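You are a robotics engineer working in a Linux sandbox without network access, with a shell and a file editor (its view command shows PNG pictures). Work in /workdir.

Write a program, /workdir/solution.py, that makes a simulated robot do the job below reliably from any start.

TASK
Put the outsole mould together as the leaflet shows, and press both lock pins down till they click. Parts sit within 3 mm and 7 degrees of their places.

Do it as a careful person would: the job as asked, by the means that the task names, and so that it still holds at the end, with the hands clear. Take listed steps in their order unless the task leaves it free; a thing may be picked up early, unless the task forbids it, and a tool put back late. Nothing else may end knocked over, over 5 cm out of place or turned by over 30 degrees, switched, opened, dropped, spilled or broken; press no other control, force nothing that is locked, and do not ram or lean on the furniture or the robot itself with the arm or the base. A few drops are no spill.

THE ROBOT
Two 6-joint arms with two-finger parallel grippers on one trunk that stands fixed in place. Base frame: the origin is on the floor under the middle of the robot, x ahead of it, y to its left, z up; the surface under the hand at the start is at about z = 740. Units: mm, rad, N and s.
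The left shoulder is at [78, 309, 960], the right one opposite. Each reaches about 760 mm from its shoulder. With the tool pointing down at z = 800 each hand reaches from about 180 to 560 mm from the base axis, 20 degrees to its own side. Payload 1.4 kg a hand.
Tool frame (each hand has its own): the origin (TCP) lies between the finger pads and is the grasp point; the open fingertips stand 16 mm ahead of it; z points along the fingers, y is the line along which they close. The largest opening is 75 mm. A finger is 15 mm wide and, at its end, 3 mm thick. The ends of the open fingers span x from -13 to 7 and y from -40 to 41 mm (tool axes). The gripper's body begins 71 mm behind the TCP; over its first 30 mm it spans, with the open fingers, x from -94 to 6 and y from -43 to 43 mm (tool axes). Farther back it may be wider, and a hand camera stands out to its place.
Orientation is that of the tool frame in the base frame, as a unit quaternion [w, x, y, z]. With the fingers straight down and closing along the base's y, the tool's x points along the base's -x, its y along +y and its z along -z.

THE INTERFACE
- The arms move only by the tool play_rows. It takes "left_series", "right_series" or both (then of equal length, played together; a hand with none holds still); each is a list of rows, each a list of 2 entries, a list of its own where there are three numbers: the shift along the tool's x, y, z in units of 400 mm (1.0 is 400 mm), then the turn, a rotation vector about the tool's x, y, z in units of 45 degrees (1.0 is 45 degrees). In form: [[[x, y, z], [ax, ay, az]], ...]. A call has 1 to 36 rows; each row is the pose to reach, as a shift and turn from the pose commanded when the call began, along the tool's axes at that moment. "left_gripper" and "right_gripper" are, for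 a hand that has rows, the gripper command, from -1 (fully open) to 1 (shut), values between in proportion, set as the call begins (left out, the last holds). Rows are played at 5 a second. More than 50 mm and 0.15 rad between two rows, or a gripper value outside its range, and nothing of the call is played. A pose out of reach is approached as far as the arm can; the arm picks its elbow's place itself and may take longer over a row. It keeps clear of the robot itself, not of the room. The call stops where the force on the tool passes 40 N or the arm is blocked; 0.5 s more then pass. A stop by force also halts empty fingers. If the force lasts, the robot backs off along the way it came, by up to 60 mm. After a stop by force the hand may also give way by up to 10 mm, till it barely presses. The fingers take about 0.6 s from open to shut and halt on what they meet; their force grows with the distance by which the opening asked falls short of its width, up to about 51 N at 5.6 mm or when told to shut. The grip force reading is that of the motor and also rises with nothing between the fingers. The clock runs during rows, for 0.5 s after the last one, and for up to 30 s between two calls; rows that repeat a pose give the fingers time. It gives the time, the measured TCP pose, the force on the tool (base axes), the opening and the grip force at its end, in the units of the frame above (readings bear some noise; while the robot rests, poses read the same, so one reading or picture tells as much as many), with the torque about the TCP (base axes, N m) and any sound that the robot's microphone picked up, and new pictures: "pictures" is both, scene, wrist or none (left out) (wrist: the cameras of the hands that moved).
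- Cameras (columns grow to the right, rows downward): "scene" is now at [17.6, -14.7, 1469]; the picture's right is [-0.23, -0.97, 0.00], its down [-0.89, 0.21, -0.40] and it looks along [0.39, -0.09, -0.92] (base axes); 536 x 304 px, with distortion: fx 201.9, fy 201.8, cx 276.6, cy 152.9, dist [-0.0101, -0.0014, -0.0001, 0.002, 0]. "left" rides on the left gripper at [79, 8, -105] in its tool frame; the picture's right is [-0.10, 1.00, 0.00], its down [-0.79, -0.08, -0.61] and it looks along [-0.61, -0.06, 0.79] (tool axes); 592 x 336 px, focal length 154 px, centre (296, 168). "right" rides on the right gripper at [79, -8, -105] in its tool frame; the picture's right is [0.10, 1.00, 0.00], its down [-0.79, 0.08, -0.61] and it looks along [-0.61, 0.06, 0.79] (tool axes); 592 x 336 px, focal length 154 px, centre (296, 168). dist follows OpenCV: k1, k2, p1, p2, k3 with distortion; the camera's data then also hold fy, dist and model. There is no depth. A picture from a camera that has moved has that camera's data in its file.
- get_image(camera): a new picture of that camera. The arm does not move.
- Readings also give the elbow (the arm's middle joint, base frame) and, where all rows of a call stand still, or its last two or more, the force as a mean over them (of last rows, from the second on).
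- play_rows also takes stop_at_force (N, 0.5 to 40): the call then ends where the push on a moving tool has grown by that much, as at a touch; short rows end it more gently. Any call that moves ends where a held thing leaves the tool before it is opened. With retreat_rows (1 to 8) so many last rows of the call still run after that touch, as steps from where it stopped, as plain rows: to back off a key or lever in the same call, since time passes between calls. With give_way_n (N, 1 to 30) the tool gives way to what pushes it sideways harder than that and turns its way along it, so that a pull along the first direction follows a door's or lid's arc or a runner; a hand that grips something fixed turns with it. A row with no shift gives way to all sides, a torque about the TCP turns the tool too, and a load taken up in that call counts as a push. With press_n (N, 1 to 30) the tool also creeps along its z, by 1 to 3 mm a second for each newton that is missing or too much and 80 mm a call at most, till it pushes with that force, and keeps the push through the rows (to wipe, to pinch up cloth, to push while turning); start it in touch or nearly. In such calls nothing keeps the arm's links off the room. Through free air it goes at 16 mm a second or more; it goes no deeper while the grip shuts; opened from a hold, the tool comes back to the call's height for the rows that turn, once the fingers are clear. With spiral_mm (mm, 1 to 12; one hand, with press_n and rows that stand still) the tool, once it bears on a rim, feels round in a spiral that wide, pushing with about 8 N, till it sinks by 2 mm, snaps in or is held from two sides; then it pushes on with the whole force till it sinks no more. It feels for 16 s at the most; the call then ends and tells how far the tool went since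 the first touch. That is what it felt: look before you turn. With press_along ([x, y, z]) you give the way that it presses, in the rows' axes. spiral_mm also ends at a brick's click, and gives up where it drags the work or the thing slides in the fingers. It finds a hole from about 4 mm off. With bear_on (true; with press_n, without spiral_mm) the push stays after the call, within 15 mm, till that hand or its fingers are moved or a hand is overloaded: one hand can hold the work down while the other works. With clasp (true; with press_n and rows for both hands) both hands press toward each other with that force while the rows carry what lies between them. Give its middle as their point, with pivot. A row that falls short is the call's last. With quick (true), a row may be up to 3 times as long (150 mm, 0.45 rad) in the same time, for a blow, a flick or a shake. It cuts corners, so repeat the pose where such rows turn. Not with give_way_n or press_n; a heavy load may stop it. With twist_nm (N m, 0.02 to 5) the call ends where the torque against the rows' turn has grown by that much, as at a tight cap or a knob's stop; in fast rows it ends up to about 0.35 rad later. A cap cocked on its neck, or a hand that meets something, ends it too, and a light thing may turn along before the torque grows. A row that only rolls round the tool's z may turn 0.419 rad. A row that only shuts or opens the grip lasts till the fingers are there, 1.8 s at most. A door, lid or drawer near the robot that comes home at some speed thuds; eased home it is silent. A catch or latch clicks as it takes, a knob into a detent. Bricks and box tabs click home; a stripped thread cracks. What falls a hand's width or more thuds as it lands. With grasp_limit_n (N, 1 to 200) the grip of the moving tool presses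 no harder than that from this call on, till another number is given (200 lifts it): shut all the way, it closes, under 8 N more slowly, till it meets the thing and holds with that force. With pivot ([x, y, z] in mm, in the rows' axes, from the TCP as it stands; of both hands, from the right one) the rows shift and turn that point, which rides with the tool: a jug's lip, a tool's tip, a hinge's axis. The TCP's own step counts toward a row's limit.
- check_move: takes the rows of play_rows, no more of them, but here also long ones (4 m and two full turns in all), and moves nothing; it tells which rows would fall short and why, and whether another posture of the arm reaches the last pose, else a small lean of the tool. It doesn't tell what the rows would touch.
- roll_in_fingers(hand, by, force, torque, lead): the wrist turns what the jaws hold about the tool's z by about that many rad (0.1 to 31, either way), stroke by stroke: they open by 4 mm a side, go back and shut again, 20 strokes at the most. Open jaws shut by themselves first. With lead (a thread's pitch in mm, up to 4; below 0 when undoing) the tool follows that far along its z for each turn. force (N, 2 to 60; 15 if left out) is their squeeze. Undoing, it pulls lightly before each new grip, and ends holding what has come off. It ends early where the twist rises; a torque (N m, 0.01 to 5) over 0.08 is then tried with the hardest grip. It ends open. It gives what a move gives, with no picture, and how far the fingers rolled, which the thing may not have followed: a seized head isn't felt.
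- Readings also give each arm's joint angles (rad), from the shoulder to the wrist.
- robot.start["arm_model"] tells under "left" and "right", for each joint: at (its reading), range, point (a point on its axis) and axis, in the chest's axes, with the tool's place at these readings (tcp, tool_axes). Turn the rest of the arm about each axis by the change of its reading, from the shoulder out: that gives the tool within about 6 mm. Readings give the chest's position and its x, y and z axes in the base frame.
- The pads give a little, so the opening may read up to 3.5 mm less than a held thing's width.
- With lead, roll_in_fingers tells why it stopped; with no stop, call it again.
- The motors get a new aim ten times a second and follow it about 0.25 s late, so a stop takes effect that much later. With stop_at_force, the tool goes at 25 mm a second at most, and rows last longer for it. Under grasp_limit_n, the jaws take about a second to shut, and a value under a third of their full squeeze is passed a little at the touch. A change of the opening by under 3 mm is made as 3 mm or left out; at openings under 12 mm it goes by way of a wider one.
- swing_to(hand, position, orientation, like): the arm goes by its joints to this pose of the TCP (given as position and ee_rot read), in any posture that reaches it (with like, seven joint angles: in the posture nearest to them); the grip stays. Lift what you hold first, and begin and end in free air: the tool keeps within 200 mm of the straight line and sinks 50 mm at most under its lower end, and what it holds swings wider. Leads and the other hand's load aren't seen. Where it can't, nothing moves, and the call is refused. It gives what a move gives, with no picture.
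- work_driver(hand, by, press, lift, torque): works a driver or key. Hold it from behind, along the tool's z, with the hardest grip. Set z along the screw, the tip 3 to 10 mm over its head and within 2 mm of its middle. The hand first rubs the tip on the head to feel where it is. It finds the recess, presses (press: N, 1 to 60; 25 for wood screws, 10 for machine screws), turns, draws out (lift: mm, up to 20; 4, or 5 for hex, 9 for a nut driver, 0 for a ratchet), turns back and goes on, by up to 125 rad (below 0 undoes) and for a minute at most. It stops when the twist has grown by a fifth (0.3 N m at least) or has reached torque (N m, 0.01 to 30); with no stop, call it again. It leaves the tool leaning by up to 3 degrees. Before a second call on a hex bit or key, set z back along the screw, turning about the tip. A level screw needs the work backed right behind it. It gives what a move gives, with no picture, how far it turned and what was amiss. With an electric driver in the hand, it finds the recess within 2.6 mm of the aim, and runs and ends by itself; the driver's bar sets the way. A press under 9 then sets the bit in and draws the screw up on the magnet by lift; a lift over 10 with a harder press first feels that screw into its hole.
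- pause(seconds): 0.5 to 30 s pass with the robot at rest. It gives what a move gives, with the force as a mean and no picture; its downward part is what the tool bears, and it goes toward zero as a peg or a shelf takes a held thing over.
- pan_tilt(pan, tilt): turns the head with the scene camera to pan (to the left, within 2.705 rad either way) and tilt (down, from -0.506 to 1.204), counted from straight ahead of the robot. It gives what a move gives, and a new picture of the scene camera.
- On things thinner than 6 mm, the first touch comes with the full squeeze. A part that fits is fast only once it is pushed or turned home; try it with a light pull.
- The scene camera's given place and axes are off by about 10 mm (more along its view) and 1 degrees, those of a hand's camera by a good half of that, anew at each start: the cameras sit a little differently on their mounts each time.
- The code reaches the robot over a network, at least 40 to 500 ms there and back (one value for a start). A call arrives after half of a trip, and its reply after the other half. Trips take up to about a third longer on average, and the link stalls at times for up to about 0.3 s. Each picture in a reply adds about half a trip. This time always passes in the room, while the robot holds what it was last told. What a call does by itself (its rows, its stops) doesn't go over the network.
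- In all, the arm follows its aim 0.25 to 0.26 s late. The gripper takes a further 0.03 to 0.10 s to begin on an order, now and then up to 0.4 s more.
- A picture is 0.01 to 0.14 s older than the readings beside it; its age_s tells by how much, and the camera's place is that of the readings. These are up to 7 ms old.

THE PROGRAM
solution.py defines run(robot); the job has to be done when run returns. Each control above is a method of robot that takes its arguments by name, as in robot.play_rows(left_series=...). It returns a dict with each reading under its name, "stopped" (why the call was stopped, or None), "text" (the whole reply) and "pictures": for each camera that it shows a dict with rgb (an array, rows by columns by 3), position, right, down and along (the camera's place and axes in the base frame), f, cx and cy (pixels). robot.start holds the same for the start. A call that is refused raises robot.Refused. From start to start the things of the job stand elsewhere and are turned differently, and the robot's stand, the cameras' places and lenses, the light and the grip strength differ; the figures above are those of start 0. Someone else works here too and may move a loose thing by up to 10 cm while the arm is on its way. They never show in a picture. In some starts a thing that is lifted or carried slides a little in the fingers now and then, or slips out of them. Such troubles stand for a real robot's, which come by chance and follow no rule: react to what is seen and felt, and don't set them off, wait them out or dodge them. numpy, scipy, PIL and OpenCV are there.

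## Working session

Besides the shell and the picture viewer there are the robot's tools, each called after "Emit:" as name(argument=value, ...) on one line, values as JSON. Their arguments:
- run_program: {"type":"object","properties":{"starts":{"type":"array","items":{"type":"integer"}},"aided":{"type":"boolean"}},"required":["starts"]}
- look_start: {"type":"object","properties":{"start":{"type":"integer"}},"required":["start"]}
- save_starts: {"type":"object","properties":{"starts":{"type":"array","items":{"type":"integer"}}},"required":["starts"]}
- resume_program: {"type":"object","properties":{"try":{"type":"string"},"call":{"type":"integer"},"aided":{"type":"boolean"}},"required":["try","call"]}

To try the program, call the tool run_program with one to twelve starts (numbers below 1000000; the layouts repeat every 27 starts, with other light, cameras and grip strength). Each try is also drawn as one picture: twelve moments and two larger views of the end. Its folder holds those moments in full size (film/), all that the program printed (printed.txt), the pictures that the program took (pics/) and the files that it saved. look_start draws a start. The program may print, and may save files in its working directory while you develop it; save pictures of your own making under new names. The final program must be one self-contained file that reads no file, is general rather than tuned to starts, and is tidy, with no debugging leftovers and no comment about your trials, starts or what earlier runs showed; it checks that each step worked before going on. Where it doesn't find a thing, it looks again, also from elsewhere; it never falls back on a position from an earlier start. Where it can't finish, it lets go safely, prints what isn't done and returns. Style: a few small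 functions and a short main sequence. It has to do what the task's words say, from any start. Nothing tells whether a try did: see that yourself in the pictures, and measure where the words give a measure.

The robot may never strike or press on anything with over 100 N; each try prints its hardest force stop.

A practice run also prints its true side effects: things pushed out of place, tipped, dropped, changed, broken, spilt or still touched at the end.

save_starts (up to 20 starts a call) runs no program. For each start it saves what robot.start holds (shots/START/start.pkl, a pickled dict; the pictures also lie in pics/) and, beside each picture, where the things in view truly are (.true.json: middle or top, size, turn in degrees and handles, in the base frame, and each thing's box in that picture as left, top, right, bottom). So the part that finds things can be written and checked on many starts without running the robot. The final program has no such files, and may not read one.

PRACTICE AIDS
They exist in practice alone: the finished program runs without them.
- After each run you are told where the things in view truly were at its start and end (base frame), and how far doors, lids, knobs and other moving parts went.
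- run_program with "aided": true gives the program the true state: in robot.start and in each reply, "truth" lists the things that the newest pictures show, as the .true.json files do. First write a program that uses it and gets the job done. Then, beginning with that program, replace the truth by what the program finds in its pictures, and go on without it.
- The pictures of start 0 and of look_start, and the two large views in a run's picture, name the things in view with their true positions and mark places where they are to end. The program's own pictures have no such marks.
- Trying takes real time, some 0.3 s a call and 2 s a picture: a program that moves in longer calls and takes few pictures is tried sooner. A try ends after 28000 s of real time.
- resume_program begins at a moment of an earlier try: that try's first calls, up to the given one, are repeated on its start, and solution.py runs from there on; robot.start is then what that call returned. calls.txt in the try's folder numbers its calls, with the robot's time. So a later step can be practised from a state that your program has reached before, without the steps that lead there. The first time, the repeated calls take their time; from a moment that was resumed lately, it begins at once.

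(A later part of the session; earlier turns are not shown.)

```bash
cd /workdir && cat src/30_vision.py src/40_filter.py
```

```text
# ---------------------------------------------------------------- pictures

FINGER_RIDGE = np.array([(6.9, 3.05, 14), (7, 7.4, -11), (7.3, 23.7, -50)])
FINGER_BACK = np.array([(-12.8, 0.92, 13), (-42.6, 0.92, -34)])
FINGER_END = np.array([(6.9, 0.9, 16.1), (6.9, 1.8, 16.1)])
GREYS = ('pale', 'paper', 'steel')


def finger_points(points, width, side):
    return (np.asarray(points, float) + (0, width / 2, 0)) * (1, side, 1)


def ramp(values, low, high):
    return np.clip((values - low) / (high - low), 0, 1).astype(np.float32)


def sampled(image, pixels):
    pixels = np.float32(pixels)
    return cv2.remap(image, pixels[..., 0], pixels[..., 1], cv2.INTER_CUBIC, borderMode=cv2.BORDER_REPLICATE)


def hidden(points, eye, things):
    """Which of the points one of the things hides from the eye."""
    covered, rays = np.zeros(len(points), bool), unit(points - eye)
    for thing in things:
        back = inverse(thing.where())
        near = norm(np.cross(rays, moved(thing.where(), thing.middle) - eye), axis=1) < norm(thing.extent)
        for prism in thing.prisms if near.any() else ():
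            covered[near] |= prism.hides(moved(back, points[near]), moved(back, eye))
    return covered


class View:
    """A picture from a hand's camera, with its colours judged against the table's."""

    def __init__(self, arm, picture):
        self.arm, self.focal = arm, picture['f']
        self.centre = np.array([picture['cx'], picture['cy']]) - 0.5
        self.rgb = cv2.GaussianBlur(np.float32(picture['rgb']), (0, 0), 0.6)
        self.size = np.array(self.rgb.shape[1::-1])
        self.place()
        logs = np.log(self.rgb + 6)
        colour = np.dstack([logs[..., 0] - logs[..., 1], logs[..., 1] - logs[..., 2], logs[..., 1]])
        warm, yellow, light = np.moveaxis(colour - self.table_colour(colour), -1, 0)
        lit = ramp(light, -2.0, -1.4)
        self.tones = {
            'green': ramp(-warm, 0.15, 0.45),
            'pale': ramp(-yellow - warm, 0.08, 0.25) * ramp(warm, -0.4, -0.25) * lit,
            'paper': ramp(-yellow - warm, 0.04, 0.12) * ramp(light, -0.5, -0.25),
            'steel': ramp(-yellow - warm, 0, 0.2) * ramp(warm, -0.4, -0.25),
            'yellow': ramp(yellow, 0.15, 0.5) * ramp(yellow - warm, 0, 0.25),
            'brown': ramp(warm + yellow, 0.08, 0.24) * ramp(warm, 0.03, 0.1) * ramp(yellow - warm, -0.6, -0.3) * lit,
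            'copper': ramp(warm, 0.25, 0.45),
            'red': ramp(warm - yellow, 0.4, 0.9),
            'dark': 1 - ramp(light, -1.3, -0.6)}

    def place(self):
        """Takes over the filter's present idea of the camera's pose."""
        self.tool, self.mount = self.arm.tool(), self.arm.mount()
        self.camera = self.tool @ self.mount
        mask = np.zeros(self.size[::-1], np.uint8)
        corners = [self.pixels(moved(self.tool, finger_points(
            [*FINGER_END, *FINGER_RIDGE, (9, 24, -72), (-55, 0, -56), *FINGER_BACK[::-1]], self.arm.width, side)))
            for side in (-1, 1)]
        body = self.pixels(moved(self.tool, [(7, -52, -56), (7, 52, -56), (25, 62, -95), (25, -62, -95)]))
        for polygon in corners + [body]:
            cv2.fillPoly(mask, [np.int32(np.round(polygon))], 1)
        self.open = cv2.dilate(mask, np.ones((5, 5), np.uint8)) == 0

    def table_colour(self, colour):
        """The commonest colour where the table should be; its hue is kept from picture to picture."""
        rows, columns = np.mgrid[4:self.size[1]:6, 4:self.size[0]:6]
        spots = self.on_level(np.dstack([columns, rows]), 0)
        seen = colour[rows, columns][self.open[rows, columns] & (np.abs(spots[..., 0] + 80) < 450)
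                                     & (np.abs(spots[..., 1] + 40) < 190)]
        hue = self.arm.table_hue
        if hue is None:
            hue = np.median(seen[seen[:, 2] > np.percentile(seen[:, 2], 40), :2], 0)
        alike = seen[norm(seen[:, :2] - hue, axis=1) < 0.08]
        if len(alike) > 150:
            self.arm.table_hue = np.median(alike[:, :2], 0)
            self.arm.table_light = np.percentile(alike[:, 2], 65)
        return np.float32([*self.arm.table_hue, self.arm.table_light])

    def pixels(self, points):
        local = moved(inverse(self.camera), points)
        return local[..., :2] / np.maximum(local[..., 2:], 1) * self.focal + self.centre

    def on_level(self, pixels, height):
        """Where the rays through the pixels meet the level plane at this height."""
        rays = np.concatenate([(pixels - self.centre) / self.focal, np.ones_like(pixels[..., :1])], -1)
        rays = rays @ self.camera[:3, :3].T
        return self.camera[:3, 3] + rays * (height - self.camera[2, 3]) / np.minimum(rays[..., 2:], -0.01)

    def inside(self, pixels):
        return ((pixels > 3) & (pixels < self.size - 4)).all(-1)

    def shows(self, points):
        """Which points lie in the picture and are not behind the gripper."""
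        pixels = self.pixels(points)
        shown = self.inside(pixels)
        shown[shown] = self.open[tuple(np.int32(np.round(pixels[shown])).T[::-1])]
        return shown

    def edge_offsets(self, pixels, normals, tone, spread):
        """How far along each normal the likeliest edge lies, and how clear it is (0 to 1).

        tone is the colour expected on the inner side, or None for an edge of any colours.
        """
        reach = min(2.5 * spread.max() + 1, 16)
        steps = np.arange(-reach - 2, reach + 2.01, 0.5)
        lines = pixels[:, None] + normals[:, None] * steps[:, None]
        colours = sampled(self.rgb, lines)
        rise = norm(colours[:, 2:] - colours[:, :-2], axis=2)
        level = (norm(colours[:, :-6], axis=2) + norm(colours[:, 6:], axis=2)) / 2 + 30
        before, here, after = rise[:, 1:-3], rise[:, 2:-2], rise[:, 3:-1]
        clear = ramp(here / level, 0.02, 0.16 if tone in ('', 'pale', 'paper', 'dark') else 0.07) * (here >= before) * (here > after)
        if tone not in ('', 'steel'):
            tones = sampled(self.tones[tone], lines)
            clear = clear * ramp(tones[:, :-6] - tones[:, 6:], -0.05 if tone in GREYS else 0.05, 0.3)
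        steps = steps[3:-3]
        best = (clear * np.sqrt(here) * np.exp(-0.5 * (steps / spread[:, None]) ** 2)).argmax(1)
        before, here, after, clear = (a[np.arange(len(best)), best] for a in (before, here, after, clear))
        fine = 0.25 * (before - after) / np.minimum(before - 2 * here + after, -1e-6)
        return steps[best] + np.clip(fine, -0.5, 0.5), clear * (np.abs(steps[best]) < 2.5 * spread + 1)

    def plan_view(self, tone, middle, radius, height, step, known):
        """A tone on a level square seen from above: 1 where it is, -1 where not, 0 where unseen or known."""
        marks = 2 * self.tones[tone] - 1
        for thing in known:
            corners = moved(thing.where(), thing.corners)
            corners = corners[moved(inverse(self.camera), corners)[:, 2] > 15]
            if len(corners) and (tone in GREYS or thing.prisms[0].tone not in GREYS):
                hull = cv2.convexHull(np.int32(np.round(self.pixels(corners))))
                cv2.fillPoly(marks, [hull], 0)
                cv2.polylines(marks, [hull], True, 0, 4)
        offsets = np.arange(-round(radius / step), round(radius / step) + 1) * step
        points = np.stack(np.broadcast_arrays(middle[0] + offsets, middle[1] + offsets[:, None], height), -1)
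        plan = sampled(marks, self.pixels(points)) * self.shows(points)
        if radius < 150:
            plan[plan < 0] *= ~hidden(points[plan < 0], self.camera[:3, 3], known)
        return plan

    def shadow(self, points, height):
        """Where the points appear in a plan view at this height."""
        eye = self.camera[:3, 3]
        return (eye + (points - eye) * (height - eye[2]) / np.minimum(points[:, 2:] - eye[2], -5))[:, :2]

    def stencil(self, prism, where, spot, radius, step):
        """Weights that add up to 1 over a plan view about the spot in which just this prism stands out."""
        side = 2 * round(radius / step) + 1
        mask = np.zeros((side, side), np.uint8)

        def cells(loop, z):
            flat = self.shadow(moved(where, np.c_[loop, np.full(len(loop), z)]), spot[2])
            return np.int32(np.round(((flat - spot[:2]) / step + side // 2) * 16))

        loops = [cells(prism.outline, prism.top)]
        if prism.shows == 'silhouette':
            loops = [cv2.convexHull(np.vstack(loops + [cells(prism.outline, prism.bottom)]))]
        elif prism.bottom == 0:
            loops += [cells(hole, prism.top) for hole in prism.holes]
        cv2.fillPoly(mask, loops, 1, shift=4)
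        brush = cv2.getStructuringElement(cv2.MORPH_ELLIPSE, (7, 7))
        outer, inner = cv2.dilate(mask, brush) - mask, mask - cv2.erode(mask, brush, iterations=2)
        return np.float32(inner / max(inner.sum(), 1) - outer / max(outer.sum(), 1)) / 2

    def search(self, name, guess, spot, radius, turns, known=(), more_views=()):
        """The best match for each turn of a guess about a spot, shifted within a radius; best first."""
        prisms = [prism for prism in SHAPES[name] if prism.tone]
        corners = moved(guess, corner_points(prisms))
        spot = np.array([*spot[:2], moved(guess, UP * prisms[0].top)[2]])
        margin = norm(self.shadow(corners, spot[2]) - spot[:2], axis=1).max() * 1.1 + 12
        step = 2.0 if margin > 120 else 1.0
        margin = round(min(margin, 250) / step) * step
        plans = [np.mean([view.plan_view(prism.tone, spot, radius + margin, spot[2], step, known)
                          for view in (self, *more_views)], 0) for prism in prisms]
        found = []
        for turn in turns:
            where = pose(spot, rot_z(turn)) @ pose(-spot) @ guess
            scores = sum(share * cv2.matchTemplate(plan, self.stencil(prism, where, spot, margin, step), cv2.TM_CCORR)
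                         for share, prism, plan in zip((1,) if len(prisms) == 1 else (0.7, 0.3), prisms, plans))
            _, score, _, cell = cv2.minMaxLoc(scores)
            found.append((score, pose([*(np.array(cell) - len(scores) // 2) * step, 0]) @ where))
        return sorted(found, key=lambda match: -match[0])

    def blobs(self, tone, known):
        """Area and middle of the patches of a tone on the table that the known things do not explain."""
        plan = np.uint8(self.plan_view(tone, (0, 0), 500, 8, 2, known) > 0.1)
        _, _, stats, middles = cv2.connectedComponentsWithStats(plan)
        return [(4 * area, middle) for area, middle in zip(stats[1:, 4], 2 * middles[1:] - 500)
                if area > 10 and abs(middle[1]) < 275]


# ---------------------------------------------------------------- what is where

ARM_ERRORS = {
    'stand': np.array([100, 100, 2.5, 0.4 * DEG, 0.4 * DEG, 1 * DEG]),
    'offset': np.array([1.5, 2, 2, 2.5, 2.5, 2.5]) * DEG,
    'sag': np.array([0, 0.08, 0.15, 0.4, 0.4, 0.4]) * DEG,
    'play': np.array([0.05, 0.03, 0.03, 0.05, 0.05, 0.05]) * DEG,
    'lash': np.array([0, 0, 0, 0.08, 0.08, 0.08]) * DEG,
    'wobble': np.array([0.1, 0.08, 0.08, 0.15, 0.15, 0.15]) * DEG,
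    'mount': np.array([6, 6, 8, 0.5 * DEG, 0.5 * DEG, 0.5 * DEG])}
USUAL_ERRORS = {
    'sag': np.array([0, 0.02, 0.04, 0.35, 0.45, 0.3]) * DEG,
    'play': np.array([-0.15, -0.02, 0, -0.03, -0.04, -0.03]) * DEG,
    'lash': np.array([0, 0, 0, 0.09, 0.08, 0.08]) * DEG}
# How far the outline of a thing may be shifted and swollen in one picture (pixels), and its size be off (mm²).
OUTLINE_ERRORS = np.array([0.16, 0.16, 1.4, 70])
TABLE_HEIGHT = 740
ALUMINIUM = 2.65e-5  # N per mm³


class ArmModel:
    """Where an arm's tool and camera truly are, given its joint readings."""

    def __init__(self, name, reading):
        self.name, self.side = name, 1 if name == 'left' else -1
        self.shoulder = pose((60, 300 * self.side, 960))
        self.stand = pose((0, -520, -TABLE_HEIGHT), rot_z(90 * DEG)) @ self.shoulder
        self.errors = {key: np.zeros(6) + USUAL_ERRORS.get(key, 0) for key in ARM_ERRORS}
        self.table_hue = self.table_light = self.angles = self.load = None
        self.direction, self.travel = np.zeros(6), np.zeros(6)
        self.read(reading)

    def read(self, reading):
        j, mirror = reading[self.name + '_joint angles'], -self.side
        angles = np.array([mirror * j[0], j[1], j[3] - 90 * DEG, j[4], mirror * (90 * DEG - j[5]), mirror * j[6]])
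        if self.angles is not None:
            self.direction = np.clip(self.direction + (angles - self.angles) / (0.2 * DEG), -1, 1)
            self.travel += np.abs(angles - self.angles)
        self.angles, self.width = angles, reading[self.name + '_width']

    def causes(self, angles):
        """What each kind of joint error is proportional to."""
        load = gravity_torques(angles)
        return {'offset': 1, 'sag': load, 'play': self.direction, 'lash': np.tanh(load / 0.08), 'wobble': 1}

    def bias(self, angles):
        return sum(self.errors[key] * cause for key, cause in self.causes(angles).items())

    def root(self):
        return nudged(self.stand, self.errors['stand'])

    def tool(self, angles=None):
        angles = self.angles if angles is None else angles
        return self.root() @ chain(angles + self.bias(angles))[0]

    def mount(self):
        along, right = np.array([-0.609, -0.06 * self.side, 0.791]), np.array([-0.098 * self.side, 0.995, 0])
        axes = Rotation.from_matrix(np.c_[right, np.cross(along, right), along]).as_matrix()
        return nudged(pose((79.3, 7.8 * self.side, -105.4), axes), self.errors['mount'])


class Thing:
    """A part on the table or in the mould; while it is held, its pose is counted from the tool."""

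    def __init__(self, name, where):
        self.name, self.prisms, self.pose, self.holder = name, SHAPES[name], where, None
        self.corners = corner_points(self.prisms)
        self.middle = (self.corners.max(0) + self.corners.min(0)) / 2
        self.extent = self.corners.max(0) - self.middle
        self.weight = ALUMINIUM * sum(prism.volume for prism in self.prisms)

    def where(self):
        return self.holder.tool() @ self.pose if self.holder else self.pose


class World:
    """A Kalman filter over the arms' errors and the things' poses, fed with edges in pictures."""

    def __init__(self, arms):
        self.arms, self.things, self.slots, self.covariance = arms, [], {}, np.zeros((0, 0))
        for arm in arms:
            for key, spread in ARM_ERRORS.items():
                self.doubt((arm, key), spread)
        self.base = self.add('base', pose(), np.zeros(6))

    def doubt(self, key, spread, afresh=False):
        """Adds uncertainty to an entry of the filter, or starts the entry afresh."""
        if key not in self.slots:
            self.slots[key] = slice(len(self.covariance), len(self.covariance) + len(spread))
            self.covariance = np.pad(self.covariance, (0, len(spread)))
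        slot = self.slots[key]
        if afresh:
            self.covariance[slot, :] = self.covariance[:, slot] = 0
        self.covariance[slot, slot] += np.diag(np.square(spread)) if np.ndim(spread) == 1 else spread @ spread.T

    def add(self, name, where, spread):
        self.things.append(Thing(name, where))
        self.doubt(self.things[-1], spread)
        return self.things[-1]

    def remove(self, thing):
        gone = self.slots.pop(thing)
        self.things.remove(thing)
        self.covariance = np.delete(np.delete(self.covariance, gone, 0), gone, 1)
        self.slots = {key: slice(6 * k, 6 * k + 6) for k, key in enumerate(self.slots)}

    def shift(self, change):
        for key, slot in self.slots.items():
            if isinstance(key, Thing):
                key.pose = nudged(key.pose, change[slot]) if change[slot].any() else key.pose
            else:
                key[0].errors[key[1]] += change[slot]

    def age(self, arm):
        """Lets the arm's wobble drift by as much as its joints have moved."""
        kept = np.exp(-0.06 - arm.travel.sum() / 2 - arm.travel / (0.05, 0.4, 0.4, 0.4, 0.2, 0.2))
        slot = self.slots[arm, 'wobble']
        self.covariance[slot, :] *= kept[:, None]
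        self.covariance[:, slot] *= kept
        arm.errors['wobble'] *= kept
        self.doubt((arm, 'wobble'), ARM_ERRORS['wobble'] * np.sqrt(1 - kept ** 2))
        arm.travel = np.zeros(6)

    def tool_rates(self, arm):
        """The tool's twist for each entry of the filter."""
        rates, root = np.zeros((6, len(self.covariance))), arm.root()
        joints = np.kron(np.eye(2), root[:3, :3]) @ jacobian(arm.angles + arm.bias(arm.angles))
        for key, cause in arm.causes(arm.angles).items():
            rates[:, self.slots[arm, key]] = joints * cause
        rates[:, self.slots[arm, 'stand']] = carried_twist(root, arm.tool())
        return rates

    def hand_over(self, thing, arm):
        """Counts a thing's pose from this arm's tool from now on, or from the mould if arm is None."""
        tool, where, slot = (arm or thing.holder).tool(), thing.where(), self.slots[thing]
        rates = carried_twist(tool, where) @ self.tool_rates(arm or thing.holder)
        turn, change = np.kron(np.eye(2), tool[:3, :3]), np.eye(len(self.covariance))
        change[slot] = turn.T @ (change[slot] - rates) if arm else turn @ change[slot] + rates
        self.covariance = change @ self.covariance @ change.T
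        (arm or thing.holder).load = thing if arm else None
        thing.holder, thing.pose = arm, inverse(tool) @ where if arm else where

    def visible_edges(self, view, thing):
        """Rows of point, direction and outer side for the thing's edges in view, and their tones.

        A plate's outline against another plate is left out, and at the pocket's rim its top edge stands in for it.
        """
        where, eye = thing.where(), view.camera[:3, 3]
        rows, tones = [], []
        for prism in thing.prisms:
            if prism.tone:
                edges = prism.edges(moved(inverse(where), eye))
                rows.append(edges[:, :9])
                tones += ['' if hole else prism.tone for hole in edges[:, 9]]
        rows, tones = np.vstack(rows).reshape(-1, 3, 3) @ where[:3, :3].T, np.array(tones, str)
        rows[:, 0] += where[:3, 3]
        seen = np.ones(len(rows), bool)
        if thing.name in PLATE_X:
            sunk = self.base.prisms[0].distance(rows[:, 0]) < 2.5
            rows[sunk, 0] += thing.prisms[0].top * where[:3, 2]
            tones[sunk] = ''
            plates = [other for other in self.things if other is not thing and other.name in PLATE_X]
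            seen = sunk | ~hidden(3 * rows[:, 0] - 2 * eye, eye, plates)
        seen &= view.shows(rows[:, 0])
        seen[seen] = ~hidden(rows[seen, 0], eye, self.things)
        return rows[seen], tones[seen]

    @staticmethod
    def finger_edges(view):
        rows = []
        for side in (-1, 1):
            for line, outward in ((FINGER_RIDGE, (0.3, side, 0.5)), (FINGER_BACK, (-1, -side, 0.5)),
                                  (FINGER_END, (1, 0, 1))):
                line = finger_points(line, view.arm.width, side)
                for a, b in zip(line, line[1:]):
                    count = int(norm(b - a) / 6) + 3
                    rows += [(a + (b - a) * (k + 0.5) / count, unit(b - a), outward) for k in range(count)]
        rows = np.array(rows) @ view.tool[:3, :3].T
        rows[:, 0] += view.tool[:3, 3]
        return rows, np.full(len(rows), 'dark')

    def edge_rates(self, view, thing, rows):
        """Each edge's pixel, and how far it moves for each outline error and each entry of the filter."""
        points, along, outward = rows.transpose(1, 0, 2)
        arm, axes, rays = view.arm, view.camera[:3, :3], points - view.camera[:3, 3]
        planes = np.cross(along, rays)
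        planes *= np.sign((planes * outward).sum(1))[:, None] / norm(planes @ axes[:, :2], axis=1)[:, None]
        pixels, normals = view.pixels(points), planes @ axes[:, :2]
        gain = planes * view.focal / (rays @ axes[:, 2:])

        def about(frame, local):
            rates = np.hstack([gain, np.cross(points - frame[:3, 3], gain)])
            return rates @ np.kron(np.eye(2), view.tool[:3, :3]) if local else rates

        held = thing is None or thing.holder is arm
        rates = np.zeros((len(points), len(self.covariance)))
        if not held:
            rates -= about(view.tool, False) @ self.tool_rates(arm)
        if thing is not None:
            rates[:, self.slots[thing]] += about(thing.where(), held)
        rates[:, self.slots[arm, 'mount']] -= about(view.camera, True)
        farther = (moved(thing.where(), thing.middle) - view.camera[:3, 3]) / thing.extent.max() ** 2 if thing else 0 * UP
        return pixels, np.c_[normals, np.ones(len(points)), gain @ farther], rates

    def measure(self, view, thing, covariance, narrowing):
        """Looks for a thing's edges near their expected places; None stands for the fingers."""
        rows, tones = self.visible_edges(view, thing) if thing else self.finger_edges(view)
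        pixels, normals, rates = self.edge_rates(view, thing, rows)
        spread = np.clip(np.sqrt(np.abs((rates @ covariance * rates).sum(1))) * narrowing, 0.9, 6)
        offsets, clear = np.zeros((2, len(rows)))
        for tone in set(tones):
            k = tones == tone
            offsets[k], clear[k] = view.edge_offsets(pixels[k], normals[k, :2], tone, spread[k])
        return rates, normals, offsets, clear, spread

    def observe(self, view, things, hint=None, least=-1):
        """Fits the things to the picture; gives the share of each one's edges that was found (-1: unseen).

        hint is an entry of the filter and a change to it from which the fit begins. The fit is taken
        back if the share of all edges is under least, and the second result tells whether it was kept.
        """
        prior, total = self.covariance, np.zeros(len(self.covariance))
        if hint:
            total[self.slots[hint[0]]] = hint[1]
            self.shift(total)
            view.place()
        for narrowing in (1.3, 0.7, 0.35, 0.15, 0):
            measured = [self.measure(view, thing, prior, narrowing) for thing in things]
            step = np.zeros(len(prior))
            for round_ in range(3):
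                weight, pull = np.zeros_like(prior), np.zeros(len(prior))
                for rates, normals, offsets, clear, spread in measured:
                    misfit = (offsets - rates @ step) / (spread * (1.5, 0.8, 0.6)[round_])
                    shares = clear / (1 + misfit ** 2) / spread * min(2, 120 / (len(clear) + 1))
                    both = np.c_[rates, normals, offsets]
                    sums = both.T @ (both * shares[:, None])
                    own = slice(len(prior), -1)
                    sums -= sums[:, own] @ np.linalg.solve(sums[own, own] + np.diag(OUTLINE_ERRORS ** -2.0), sums[own])
                    weight += sums[:len(prior), :len(prior)]
                    pull += sums[:len(prior), -1]
                posterior = np.linalg.solve(np.eye(len(prior)) + prior @ weight, prior)
                step = posterior @ (pull + weight @ total) - total
            self.shift(step)
            total += step
            view.place()
        found = [clear * (np.abs(offsets - rates @ step) < 1) for rates, _, offsets, clear, _ in measured]
        kept = sum(map(sum, found)) > least * sum(map(len, found))
        if kept:
            self.covariance = (posterior + posterior.T) / 2
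        else:
            self.shift(-total)
            view.place()
        return [edges.mean() if len(edges) > 8 else -1 for edges in found], kept

    def find_fingers(self, view):
        """Learns how the camera sits on its mount from where the fingers stand in the picture."""
        rows, _ = self.finger_edges(view)
        normals = self.edge_rates(view, None, rows)[1][:, :2]
        shifts = np.mgrid[-18:19:2, -18:19:2, -22:23:2].reshape(3, -1).T
        pixels = view.pixels(rows[:, 0] - (shifts @ view.tool[:3, :3].T)[:, None])
        light = np.log(view.rgb[..., 1] + 10)
        contrast = np.clip(sampled(light, pixels + 2.5 * normals) - sampled(light, pixels - 2.5 * normals), -0.5, 0.5)
        hint = (view.arm, 'mount'), np.r_[shifts[contrast.sum(1).argmax()], 0, 0, 0]
        return self.observe(view, [None], hint)[0][0]

    def find_base(self, view):
        """Ties the arm to the mould by the base in the picture; tells whether it was found."""
        found = view.search('base', pose(), (0, 0), 160, np.arange(-12, 13, 3) * DEG)[0][1]
        root = view.arm.root()
        hint = (view.arm, 'stand'), twist_between(root, inverse(found) @ root)
        return self.observe(view, [self.base], hint, least=0.55)[0][0] >= 0.55
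```

```bash
cd /workdir && cat src/50_arm.py src/60_cell.py
```

```text
# ---------------------------------------------------------------- moving an arm

STICKING = np.array([4, 16, 13, 10, 7, 5]) / 1000
STIFFNESS = np.array([80, 80, 80, 10, 10, 10]) * 1000
LEVERS = np.array([450, 450, 350, 240, 170, 100])
OPEN, EMPTY = 75, 1.5
FINGERTIP = np.array([7, 0, 16])


class Arm(ArmModel):
    """Moves an arm in its joints' terms, leading each joint by what its friction holds back."""

    def __init__(self, robot, name):
        super().__init__(name, robot.start)
        self.robot, self.aim, self.heard = robot, self.angles, ''
        self.leads = np.array([-STICKING, STICKING])
        self.rest = np.array([0.6 * self.side, 0, 0.3, 1.2, 0, 0])

    def solve(self, tools):
        """The joint readings at which the tool truly has these poses."""
        angles = joint_angles(inverse(self.root()) @ tools)
        return angles - self.bias(angles if angles.ndim == 1 else self.angles)

    def nearest(self, tool):
        return np.clip(self.solve(tool), JOINT_LOW + 0.03, JOINT_HIGH - 0.03)

    def strain(self, tools):
        """How awkward these poses are for the arm; infinite where they are out of reach."""
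        angles = self.solve(tools)
        room = np.minimum(angles - JOINT_LOW, JOINT_HIGH - angles)
        stretch = np.maximum(-0.3 - angles[..., 2], 0) / 0.25
        cost = (0.1 / np.maximum(room, 0.01)).sum(-1) + 0.7 * np.square(angles[..., 4:]).sum(-1) + stretch ** 2
        return np.where(room.min(-1) > 0.07, cost, np.inf)

    def play(self, aims, width=None, **options):
        """Plays rows through these joint aims."""
        aims = [aim for start, end in zip([self.aim, *aims], aims) for aim in self.sweep(start, end)]
        while len(aims) > 36:
            self.play(aims[:36], width)
            aims = aims[36:]
        start = inverse(chain(self.aim)[0])
        steps = [start @ chain(aim)[0] for aim in aims]
        options[self.name + '_series'] = [[list(step[:3, 3] / 400), list(rotation_vector(step[:3, :3]) / (45 * DEG))]
                                          for step in steps]
        if width is not None:
            options[self.name + '_gripper'] = float(np.clip(1 - 2 * width / OPEN, -1, 1))
        try:
            reply = self.robot.play_rows(**options)
        except self.robot.Refused as refusal:
            raise Trouble(f'the {self.name} arm refused a move: {refusal}') from None
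        self.read(reply)
        self.heard += str(reply.get('heard', ''))
        self.aim = self.angles if reply['stopped'] else np.array(aims[-1])
        if reply['stopped'] or 'out of reach' in reply['text']:
            self.settle_aim()
            raise Trouble(f"the {self.name} arm fell short: {reply['stopped'] or 'out of reach'}")
        if self.load and self.width < EMPTY:
            raise Trouble(f'the {self.load.name} slipped out of the fingers')
        return reply

    def settle_aim(self):
        """Makes the pose at which the arm stands its commanded pose."""
        tool = self.shoulder @ chain(self.angles)[0]
        turn = np.roll(Rotation.from_matrix(tool[:3, :3]).as_quat(), 1)
        with contextlib.suppress(self.robot.Refused):
            reply = self.robot.swing_to(hand=self.name, position=list(tool[:3, 3]), orientation=list(turn))
            self.aim = self.angles
            self.read(reply)

    def sweep(self, start, end, step=35):
        """Joint aims that lead evenly from start to end."""
        poses = [chain(angles)[0] for angles in np.linspace(start, end, 5)]
        twists = np.array([twist_between(a, b) for a, b in zip(poses, poses[1:])])
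        count = 4 * max(norm(twists[:, :3], axis=1).max() / step, norm(twists[:, 3:], axis=1).max() / 0.12)
        return list(np.linspace(start, end, int(count) + 2)[1:])

    def line(self, start, end, step):
        """Joint aims that keep the tool on the straight line between two poses."""
        twist = twist_between(start, end)
        count = int(max(norm(twist[:3]) / step, norm(twist[3:]) / 0.07)) + 1
        return [self.nearest(nudged(start, twist * (k + 1) / count)) for k in range(count)]

    def loading(self, angles, force, point):
        """How far the aims must lead the joints for a point of the hand to exert this force."""
        push = force @ self.root()[:3, :3]
        return np.r_[push, np.cross(chain(angles)[0][:3, :3] @ point, push)] @ jacobian(angles) / STIFFNESS

    def led(self, path):
        """The aims that lead each joint along a path against its friction and the load, and the share of each lead."""
        def bearing(angles):
            return self.loading(angles, self.load.weight * UP, self.load.pose[:3, 3]) if self.load else 0

        low, high = self.leads
        share, aims = np.clip((self.aim - self.angles - bearing(self.angles) - low) / (high - low), 0, 1), []
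        for last, angles in zip([self.angles, *path], path):
            share = np.clip(share + (angles - last) * LEVERS, 0, 1)
            aims.append(angles + bearing(angles) + low + share * (high - low))
        return aims, share

    def follow(self, path, width=None):
        """Moves along a path through free air and learns the leads from what is missing at its end."""
        aims, share = self.led(path + path[-1:])
        self.play(aims, width)
        missing = path[-1] - self.angles
        if np.abs(missing).max() < 0.025:
            self.leads += 0.3 * np.clip(missing, -0.01, 0.01) * [share == 0, share == 1]
            self.leads = np.clip(self.leads, np.outer((-2, 0.1), STICKING), np.outer((-0.1, 2), STICKING))

    def glide(self, tool, step=8):
        self.follow(self.line(self.tool(), tool, step))

    def creep(self, tool, point, tolerance):
        """Brings a point of the hand to its place in a tool pose, against whatever drags at it."""
        self.glide(tool, 2)
        for _ in range(10):
            if norm((moved(tool, point) - moved(self.tool(), point)) * (1, 1, 0.3)) < tolerance:
                break
            self.play([self.aim + self.nearest(tool) - self.angles] * 2)

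    def urge(self, steps):
        """Goes through steps of (tool pose, force, rows), loading the joints so that the load or fingertip pushes thus."""
        path, loads, start, before = [], [], self.tool(), np.zeros(3)
        point = self.load.pose[:3, 3] if self.load else FINGERTIP
        for tool, force, rows in steps:
            for share in np.arange(1, rows + 1) / rows:
                path.append(self.nearest(nudged(start, twist_between(start, tool) * share)))
                loads.append(self.loading(path[-1], before + (force - before) * share, point))
            start, before = tool, force
        return self.play(list(np.add(self.led(path)[0], loads)))

    def grip(self, width, **options):
        return self.play([self.aim] * 5, width, **options)


# ---------------------------------------------------------------- keeping clear of things

@functools.lru_cache(maxsize=None)
def gripper_points(width):
    """Rows of a point on the hand, in the tool's frame, and the room that it needs."""
    points = []
    for z in (16, 13, 9, 4, -3, -11, -22, -34, -45, -56):
        back = np.interp(z, (-56, -34, 13, 16), (-55, -42.6, -12.8, -8))
        thick = np.interp(z, (-50, -11, 14), (24, 7.4, 3.1))
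        room = np.interp(z, (-56, 13), (6, 1))
        for x in np.linspace(back, 7, int((7 - back) / 8) + 2):
            points += [(x, side * (width / 2 + y), z, room) for side in (-1, 1) for y in (0, thick)]
    points += [(x, y, z, 8) for x in np.linspace(-94, 6, 8) for y in np.linspace(-43, 43, 7) for z in (-71, -101)]
    points += [(x, y, -105, 24) for x in (25, 50, 79) for y in (-14, 14)]
    return np.array(points + [(-44, 0, -135, 50), (-44, 0, -175, 60)])


def clearance(points, room, things):
    """The least spare room between these points and the table or any of the things."""
    least = (points[..., 2] - room).min()
    room = np.broadcast_to(room, points.shape[:-1])
    for thing in things:
        local = moved(inverse(thing.pose), points)
        near = (np.abs(local - thing.middle) < thing.extent + room[..., None] + 25).all(-1)
        if near.any():
            least = min(least, *((prism.distance(local[near]) - room[near]).min() for prism in thing.prisms))
    return least


def hand_clearance(tools, widths, things):
    points = np.vstack([gripper_points(round(width)) for width in widths])
    return clearance(np.array([moved(tool, points[:, :3]) for tool in tools]), points[:, 3], things)


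# ---------------------------------------------------------------- looking and finding

LOOSE = {'green': ['heel', 'arch', 'ball', 'toe'], 'pale': ['frame', 'lid'], 'brown': ['stocked rack', 'filler'],
         'yellow': ['stamp', 'bush'], 'red': ['lock pin'], 'copper': ['vent'], 'steel': ['guide pin']}
SURVEY = [(-300, -80), (-400, -170), (-380, 100), (-200, 110), (-100, -170),
          (220, -140), (380, -50), (280, 110), (60, 90)]
ON_TABLE = np.array([3, 3, 0.2, 0.003, 0.003, 0.08])
IN_RACK = np.array([2, 2, 0.5, 0.01, 0.01, 0])
ON_A_PART = np.array([3, 3, 2.5, 0.12, 0.12, 0.08])


class Cell(World):
    """The robot at the table: it travels, looks and finds the parts."""

    def __init__(self, robot):
        super().__init__([Arm(robot, 'right'), Arm(robot, 'left')])
        self.arm, self.eyes, self.leads = self.arms[0], [], []
        self.missing = [*LOOSE['green'], *LOOSE['pale'], *LOOSE['brown'], 'stamp', 'lock pin', 'lock pin']
        self.fallen, self.suspects = set(), set()
        self.add('next workplace', pose((-645, 0, 0)), np.zeros(6))

    def named(self, name):
        return [thing for thing in self.things if thing.name == name]

    def standing(self, but=None):
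        return [thing for thing in self.things if not thing.holder and thing is not but]

    def path_clearance(self, arm, path, width):
        tools = [arm.root() @ chain(angles + arm.bias(arm.angles))[0] for angles in path]
        least = min(hand_clearance(tools, {width, arm.width}, self.standing()), min(tool[2, 3] for tool in tools) - 50)
        if arm.load:
            points = np.array([moved(tool @ arm.load.pose, arm.load.corners[::3]) for tool in tools])
            least = min(least, clearance(points, np.array(3), self.standing()))
        return least

    def travel(self, arm, tool, width=None):
        """Goes up, across and down to a pose, no higher than is needed to keep clear of everything."""
        if arm is not self.arm:
            self.park(self.arm)
            self.arm = arm
        start, routes = arm.tool(), []
        for height, pull in itertools.product((0, 20, 45, 75, 110, 150), (0, 0.3, 0.7)):
            level = max(start[2, 3], tool[2, 3]) + height
            above = [raised(end, level - end[2, 3]) for end in (start, tool)]
            first, last = (arm.nearest(end) for end in above)
            middle = (first + last) / 2
            middle[1:4] += pull * (arm.rest - middle)[1:4]
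            path = [first] + arm.sweep(first, middle, 12) + arm.sweep(middle, last, 12)
            routes.append((self.path_clearance(arm, path, width or arm.width), above, first, middle, last))
            if routes[-1][0] > 22:
                break
        room, above, first, middle, last = max(routes, key=lambda route: route[0] - route[1][0][2, 3] / 50)
        if room < 0:
            raise Trouble(f'the {arm.name} hand has no free way')
        arm.follow([*arm.line(start, above[0], 20), first, *arm.sweep(first, middle), *arm.sweep(middle, last), last,
                    last, *arm.line(above[1], tool, 12)], width)

    def park(self, arm):
        if norm(arm.angles - arm.rest) > 0.1:
            self.travel(arm, arm.tool(arm.rest))

    def picture(self, arm):
        reply = arm.play([arm.aim], pictures='wrist')
        self.age(arm)
        return View(arm, reply['pictures'][arm.name])

    def look(self, arm, view=None):
        """Takes a picture and fits to it all that is known and near."""
        view = view or self.picture(arm)
        things = [thing for thing in self.things if thing.prisms[0].tone
                  and norm(thing.where()[:3, 3] - view.camera[:3, 3]) < 300 + 2 * thing.extent[0]]
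        view.shares = dict.fromkeys(self.things, -1)
        if things:
            shares, kept = self.observe(view, things, least=0.62)
            if not kept:
                self.doubt((arm, 'wobble'), 3 * ARM_ERRORS['wobble'])
                shares, _ = self.observe(view, things)
            view.shares.update(zip(things, shares))
        for thing, share in view.shares.items():
            if share > 0.5:
                self.suspects.discard(thing)
            elif 0 <= share < 0.15:
                self.suspects.add(thing)
        return view

    def look_at(self, point, distance, arms=None):
        """Looks at a point from the best place near this distance, and not from where it did lately."""
        point, options = np.array(point, float), []
        for arm in arms or self.arms:
            outward = math.atan2(*(point - arm.root()[:3, 3])[1::-1])
            for turn, pitch, farther in itertools.product((0, -25, 25, -55, 55), range(-30, 51, 10), (0, 40, 100, 180)):
                axes = hand_axes(outward + turn * DEG, pitch * DEG)
                eye = point - axes @ (-0.29, 0, 0.956) * (distance + farther)
                tool = pose(eye - axes @ (79, 0, -105), axes)
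                again = sum(norm(eye - before) < 60 and norm(point - aim) < 30 for before, aim in self.eyes[-12:])
                cost = farther / 50 + ((pitch + 10) / 35) ** 2 + (arm is not self.arm) + 2 * again
                options.append((cost + arm.strain(tool), arm, tool, eye))
        round_it = point + np.array([(0, 0, 0), (22, 0, -6), (-22, 0, -6), (0, 22, -6), (0, -22, -6)])
        others = [thing for thing in self.standing() if clearance(point[None] * (1, 1, 0) + 15 * UP, np.zeros(1), [thing]) > 0]
        options = [(cost + hidden(round_it, eye, others) @ (6, 1, 1, 1, 1), arm, tool, eye)
                   for cost, arm, tool, eye in sorted(options, key=lambda option: option[0])[:120] if cost < np.inf]
        for _, arm, tool, eye in sorted(options, key=lambda option: option[0]):
            if hand_clearance([tool], {OPEN}, self.standing()) > 12:
                self.eyes.append((eye, point))
                self.travel(arm, tool, OPEN)
                return self.look(arm)
        raise Trouble('no hand can look there')

    def find_mould(self, arm):
        """Finds the fixed base and learns the arm's errors from a few views of it."""
        for aside in (0, 60, -60):
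            self.travel(arm, pose((-40 * arm.side + aside, -100, 240), hand_axes((90 - 15 * arm.side) * DEG, 15 * DEG)))
            view = self.picture(arm)
            if self.find_fingers(view) > 0.5 and self.find_base(view):
                break
        else:
            raise Trouble(f'the {arm.name} camera does not find the base')
        views = []
        for x, y, z, yaw, pitch in ((20, -100, 190, 15, 40), (100, -70, 150, -15, 20), (110, -130, 130, 55, 25),
                                    (40, -110, 120, 0, 30)):
            tool = pose((-arm.side * x, y, z), hand_axes((90 - arm.side * yaw) * DEG, pitch * DEG))
            if arm.strain(tool) < np.inf:
                self.travel(arm, tool)
                views.append(self.picture(arm))
                self.observe(views[-1], [self.base, None])
        return views

    def find_leaflet(self, views):
        turns = np.arange(-24, 25) * DEG
        score, foot = views[0].search('leaflet foot', pose((0, 160, 0)), (0, 160), 160, turns, [self.base], views[1:])[0]
        if score < 0.1:
            raise Trouble('the leaflet is not to be seen')
        self.add('leaflet', foot @ pose(axes=rot_x(75 * DEG)), np.zeros(6))

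    def get_ready(self):
        """Finds the mould with each hand, what stands in the way, and the parts."""
        right, left = self.arms
        self.park(left)
        views = self.find_mould(right)
        self.add('robot', right.root() @ inverse(right.shoulder), np.zeros(6))
        self.find_leaflet(views + self.find_mould(left))
        self.survey(self.missing)

    def recognise(self, view, names, spot, radius):
        """The name and pose of the part that fits best near the spot, if any does."""
        fits = [(1.05, None, None)]
        for name in set(names):
            for rest in rests(name)[:1 + (name in self.fallen)]:
                turns = [0] if name in ROUND and rest[2, 2] > 0.5 else np.arange(0, 360, 5) * DEG
                matches = view.search(name, pose(spot) @ rest, spot, radius, turns, self.standing())
                for _ in range(4):
                    if matches and matches[0][0] > 0.15:
                        score, where = matches[0]
                        thing = self.add(name, where, ON_A_PART if spot[2] else ON_TABLE)
                        fits.append((min(0.25 + score / 2, 0.65) + self.observe(view, [thing], least=2)[0][0], name, where))
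                        self.remove(thing)
                        matches = [match for match in matches if norm(twist_between(where, match[1])[3:]) > 0.6]
        return max(fits, key=lambda fit: fit[0])[1:]

    def forget(self, thing):
        """Counts a part as missing, to be looked for first where it was."""
        self.note(moved(thing.where(), thing.middle)[:2], [thing.name], 300 if thing.extent[0] > 100 else 160)
        self.missing.append(thing.name)
        self.remove(thing)

    def note(self, spot, names, distance):
        self.leads.append({'spot': spot, 'names': names, 'distance': distance, 'looks': 0})

    def stock_rack(self, view, where):
        """Expects the small parts in the rack's seats; the rack counts as found only if the bush is seen there."""
        things = [self.add('rack', where, ON_TABLE)]
        self.observe(view, things)
        for name, seats in RACK_SEATS.items():
            depth = 20 if name == 'guide pin' else 7
            things += [self.add(name, things[0].pose @ pose((x, 0, RACK_TOP - depth)), IN_RACK) for x in seats]
        if self.observe(view, self.named('bush'))[0][0] < 0.45:
            self.missing.append('stocked rack')
            for thing in things:
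                self.remove(thing)

    def ground(self, view, spot):
        """The point on top of a thing, or on the table, on which a part lies that appears at this spot."""
        for height in range(LID_TOP, 0, -1):
            point = np.c_[view.shadow(np.array([(*spot, 8)]), height + 8), height]
            if clearance(point - 0.5 * UP, np.zeros(1), self.standing()) < 0:
                return point[0]
        return np.r_[spot, 0]

    def follow_blobs(self, view, aim):
        """Recognises the missing things that are near enough in this view, and notes the rest for a closer look."""
        for tone, kinds in LOOSE.items():
            blobs = view.blobs(tone, self.standing()) if set(kinds) & set(self.missing) else []
            for area, spot in sorted(blobs, key=lambda blob: -blob[0]):
                names = [name for name in kinds if (name in self.missing or tone == 'green')
                         and 0.25 < area / cv2.contourArea(np.float32(SHAPES[name][0].outline)) < 12]
                if clearance(np.array([(*spot, 9)]), np.array(8), self.standing()) < 0:
                    names = [name for name in names if name in self.fallen]
                if not set(names) & set(self.missing):
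                    continue
                large = area > 2500 and tone != 'green'
                ground = self.ground(view, spot) if set(names) & self.fallen else np.r_[spot, 0]
                spot = ground[:2]
                near = norm(ground - view.camera[:3, 3]) < (380 if large else 230) or norm(spot - aim) < 25
                name, where = self.recognise(view, names, ground, 60 if large else 16) if near else (None, None)
                if name in self.missing:
                    self.missing.remove(name)
                    if name == 'stocked rack':
                        self.stock_rack(view, where)
                    else:
                        self.observe(view, [self.add(name, where, ON_A_PART if ground[2] else ON_TABLE)])
                if (not name or name in self.missing) and all(norm(spot - lead['spot']) > 25 for lead in self.leads):
                    self.note(spot, names, 300 if large else 160)

    def survey(self, wanted):
        """Looks over the table until none of the wanted parts is missing; tells whether that came about."""
        spots = list(SURVEY)
        while set(wanted) & set(self.missing):
            leads = [lead for lead in self.leads if lead['looks'] < 3 and set(lead['names']) & set(self.missing) & set(wanted)
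                     and (lead['distance'] > 200 or self.named('rack'))
                     and all(norm(lead['spot'] - moved(thing.pose, thing.middle)[:2]) > 20 for thing in self.standing())]
            if leads:
                lead = min(leads, key=lambda lead: 1000 * lead['looks'] + norm(lead['spot'] - self.arm.tool()[:2, 3]))
                lead['looks'] += 1
                spot, distance = lead['spot'], lead['distance']
            elif spots:
                spot, distance = np.array(spots.pop(0)), 280
            else:
                break
            try:
                self.follow_blobs(self.look_at((*spot, 12), distance), spot)
            except Trouble:
                continue
        self.leads = []
        return not set(wanted) & set(self.missing)
```

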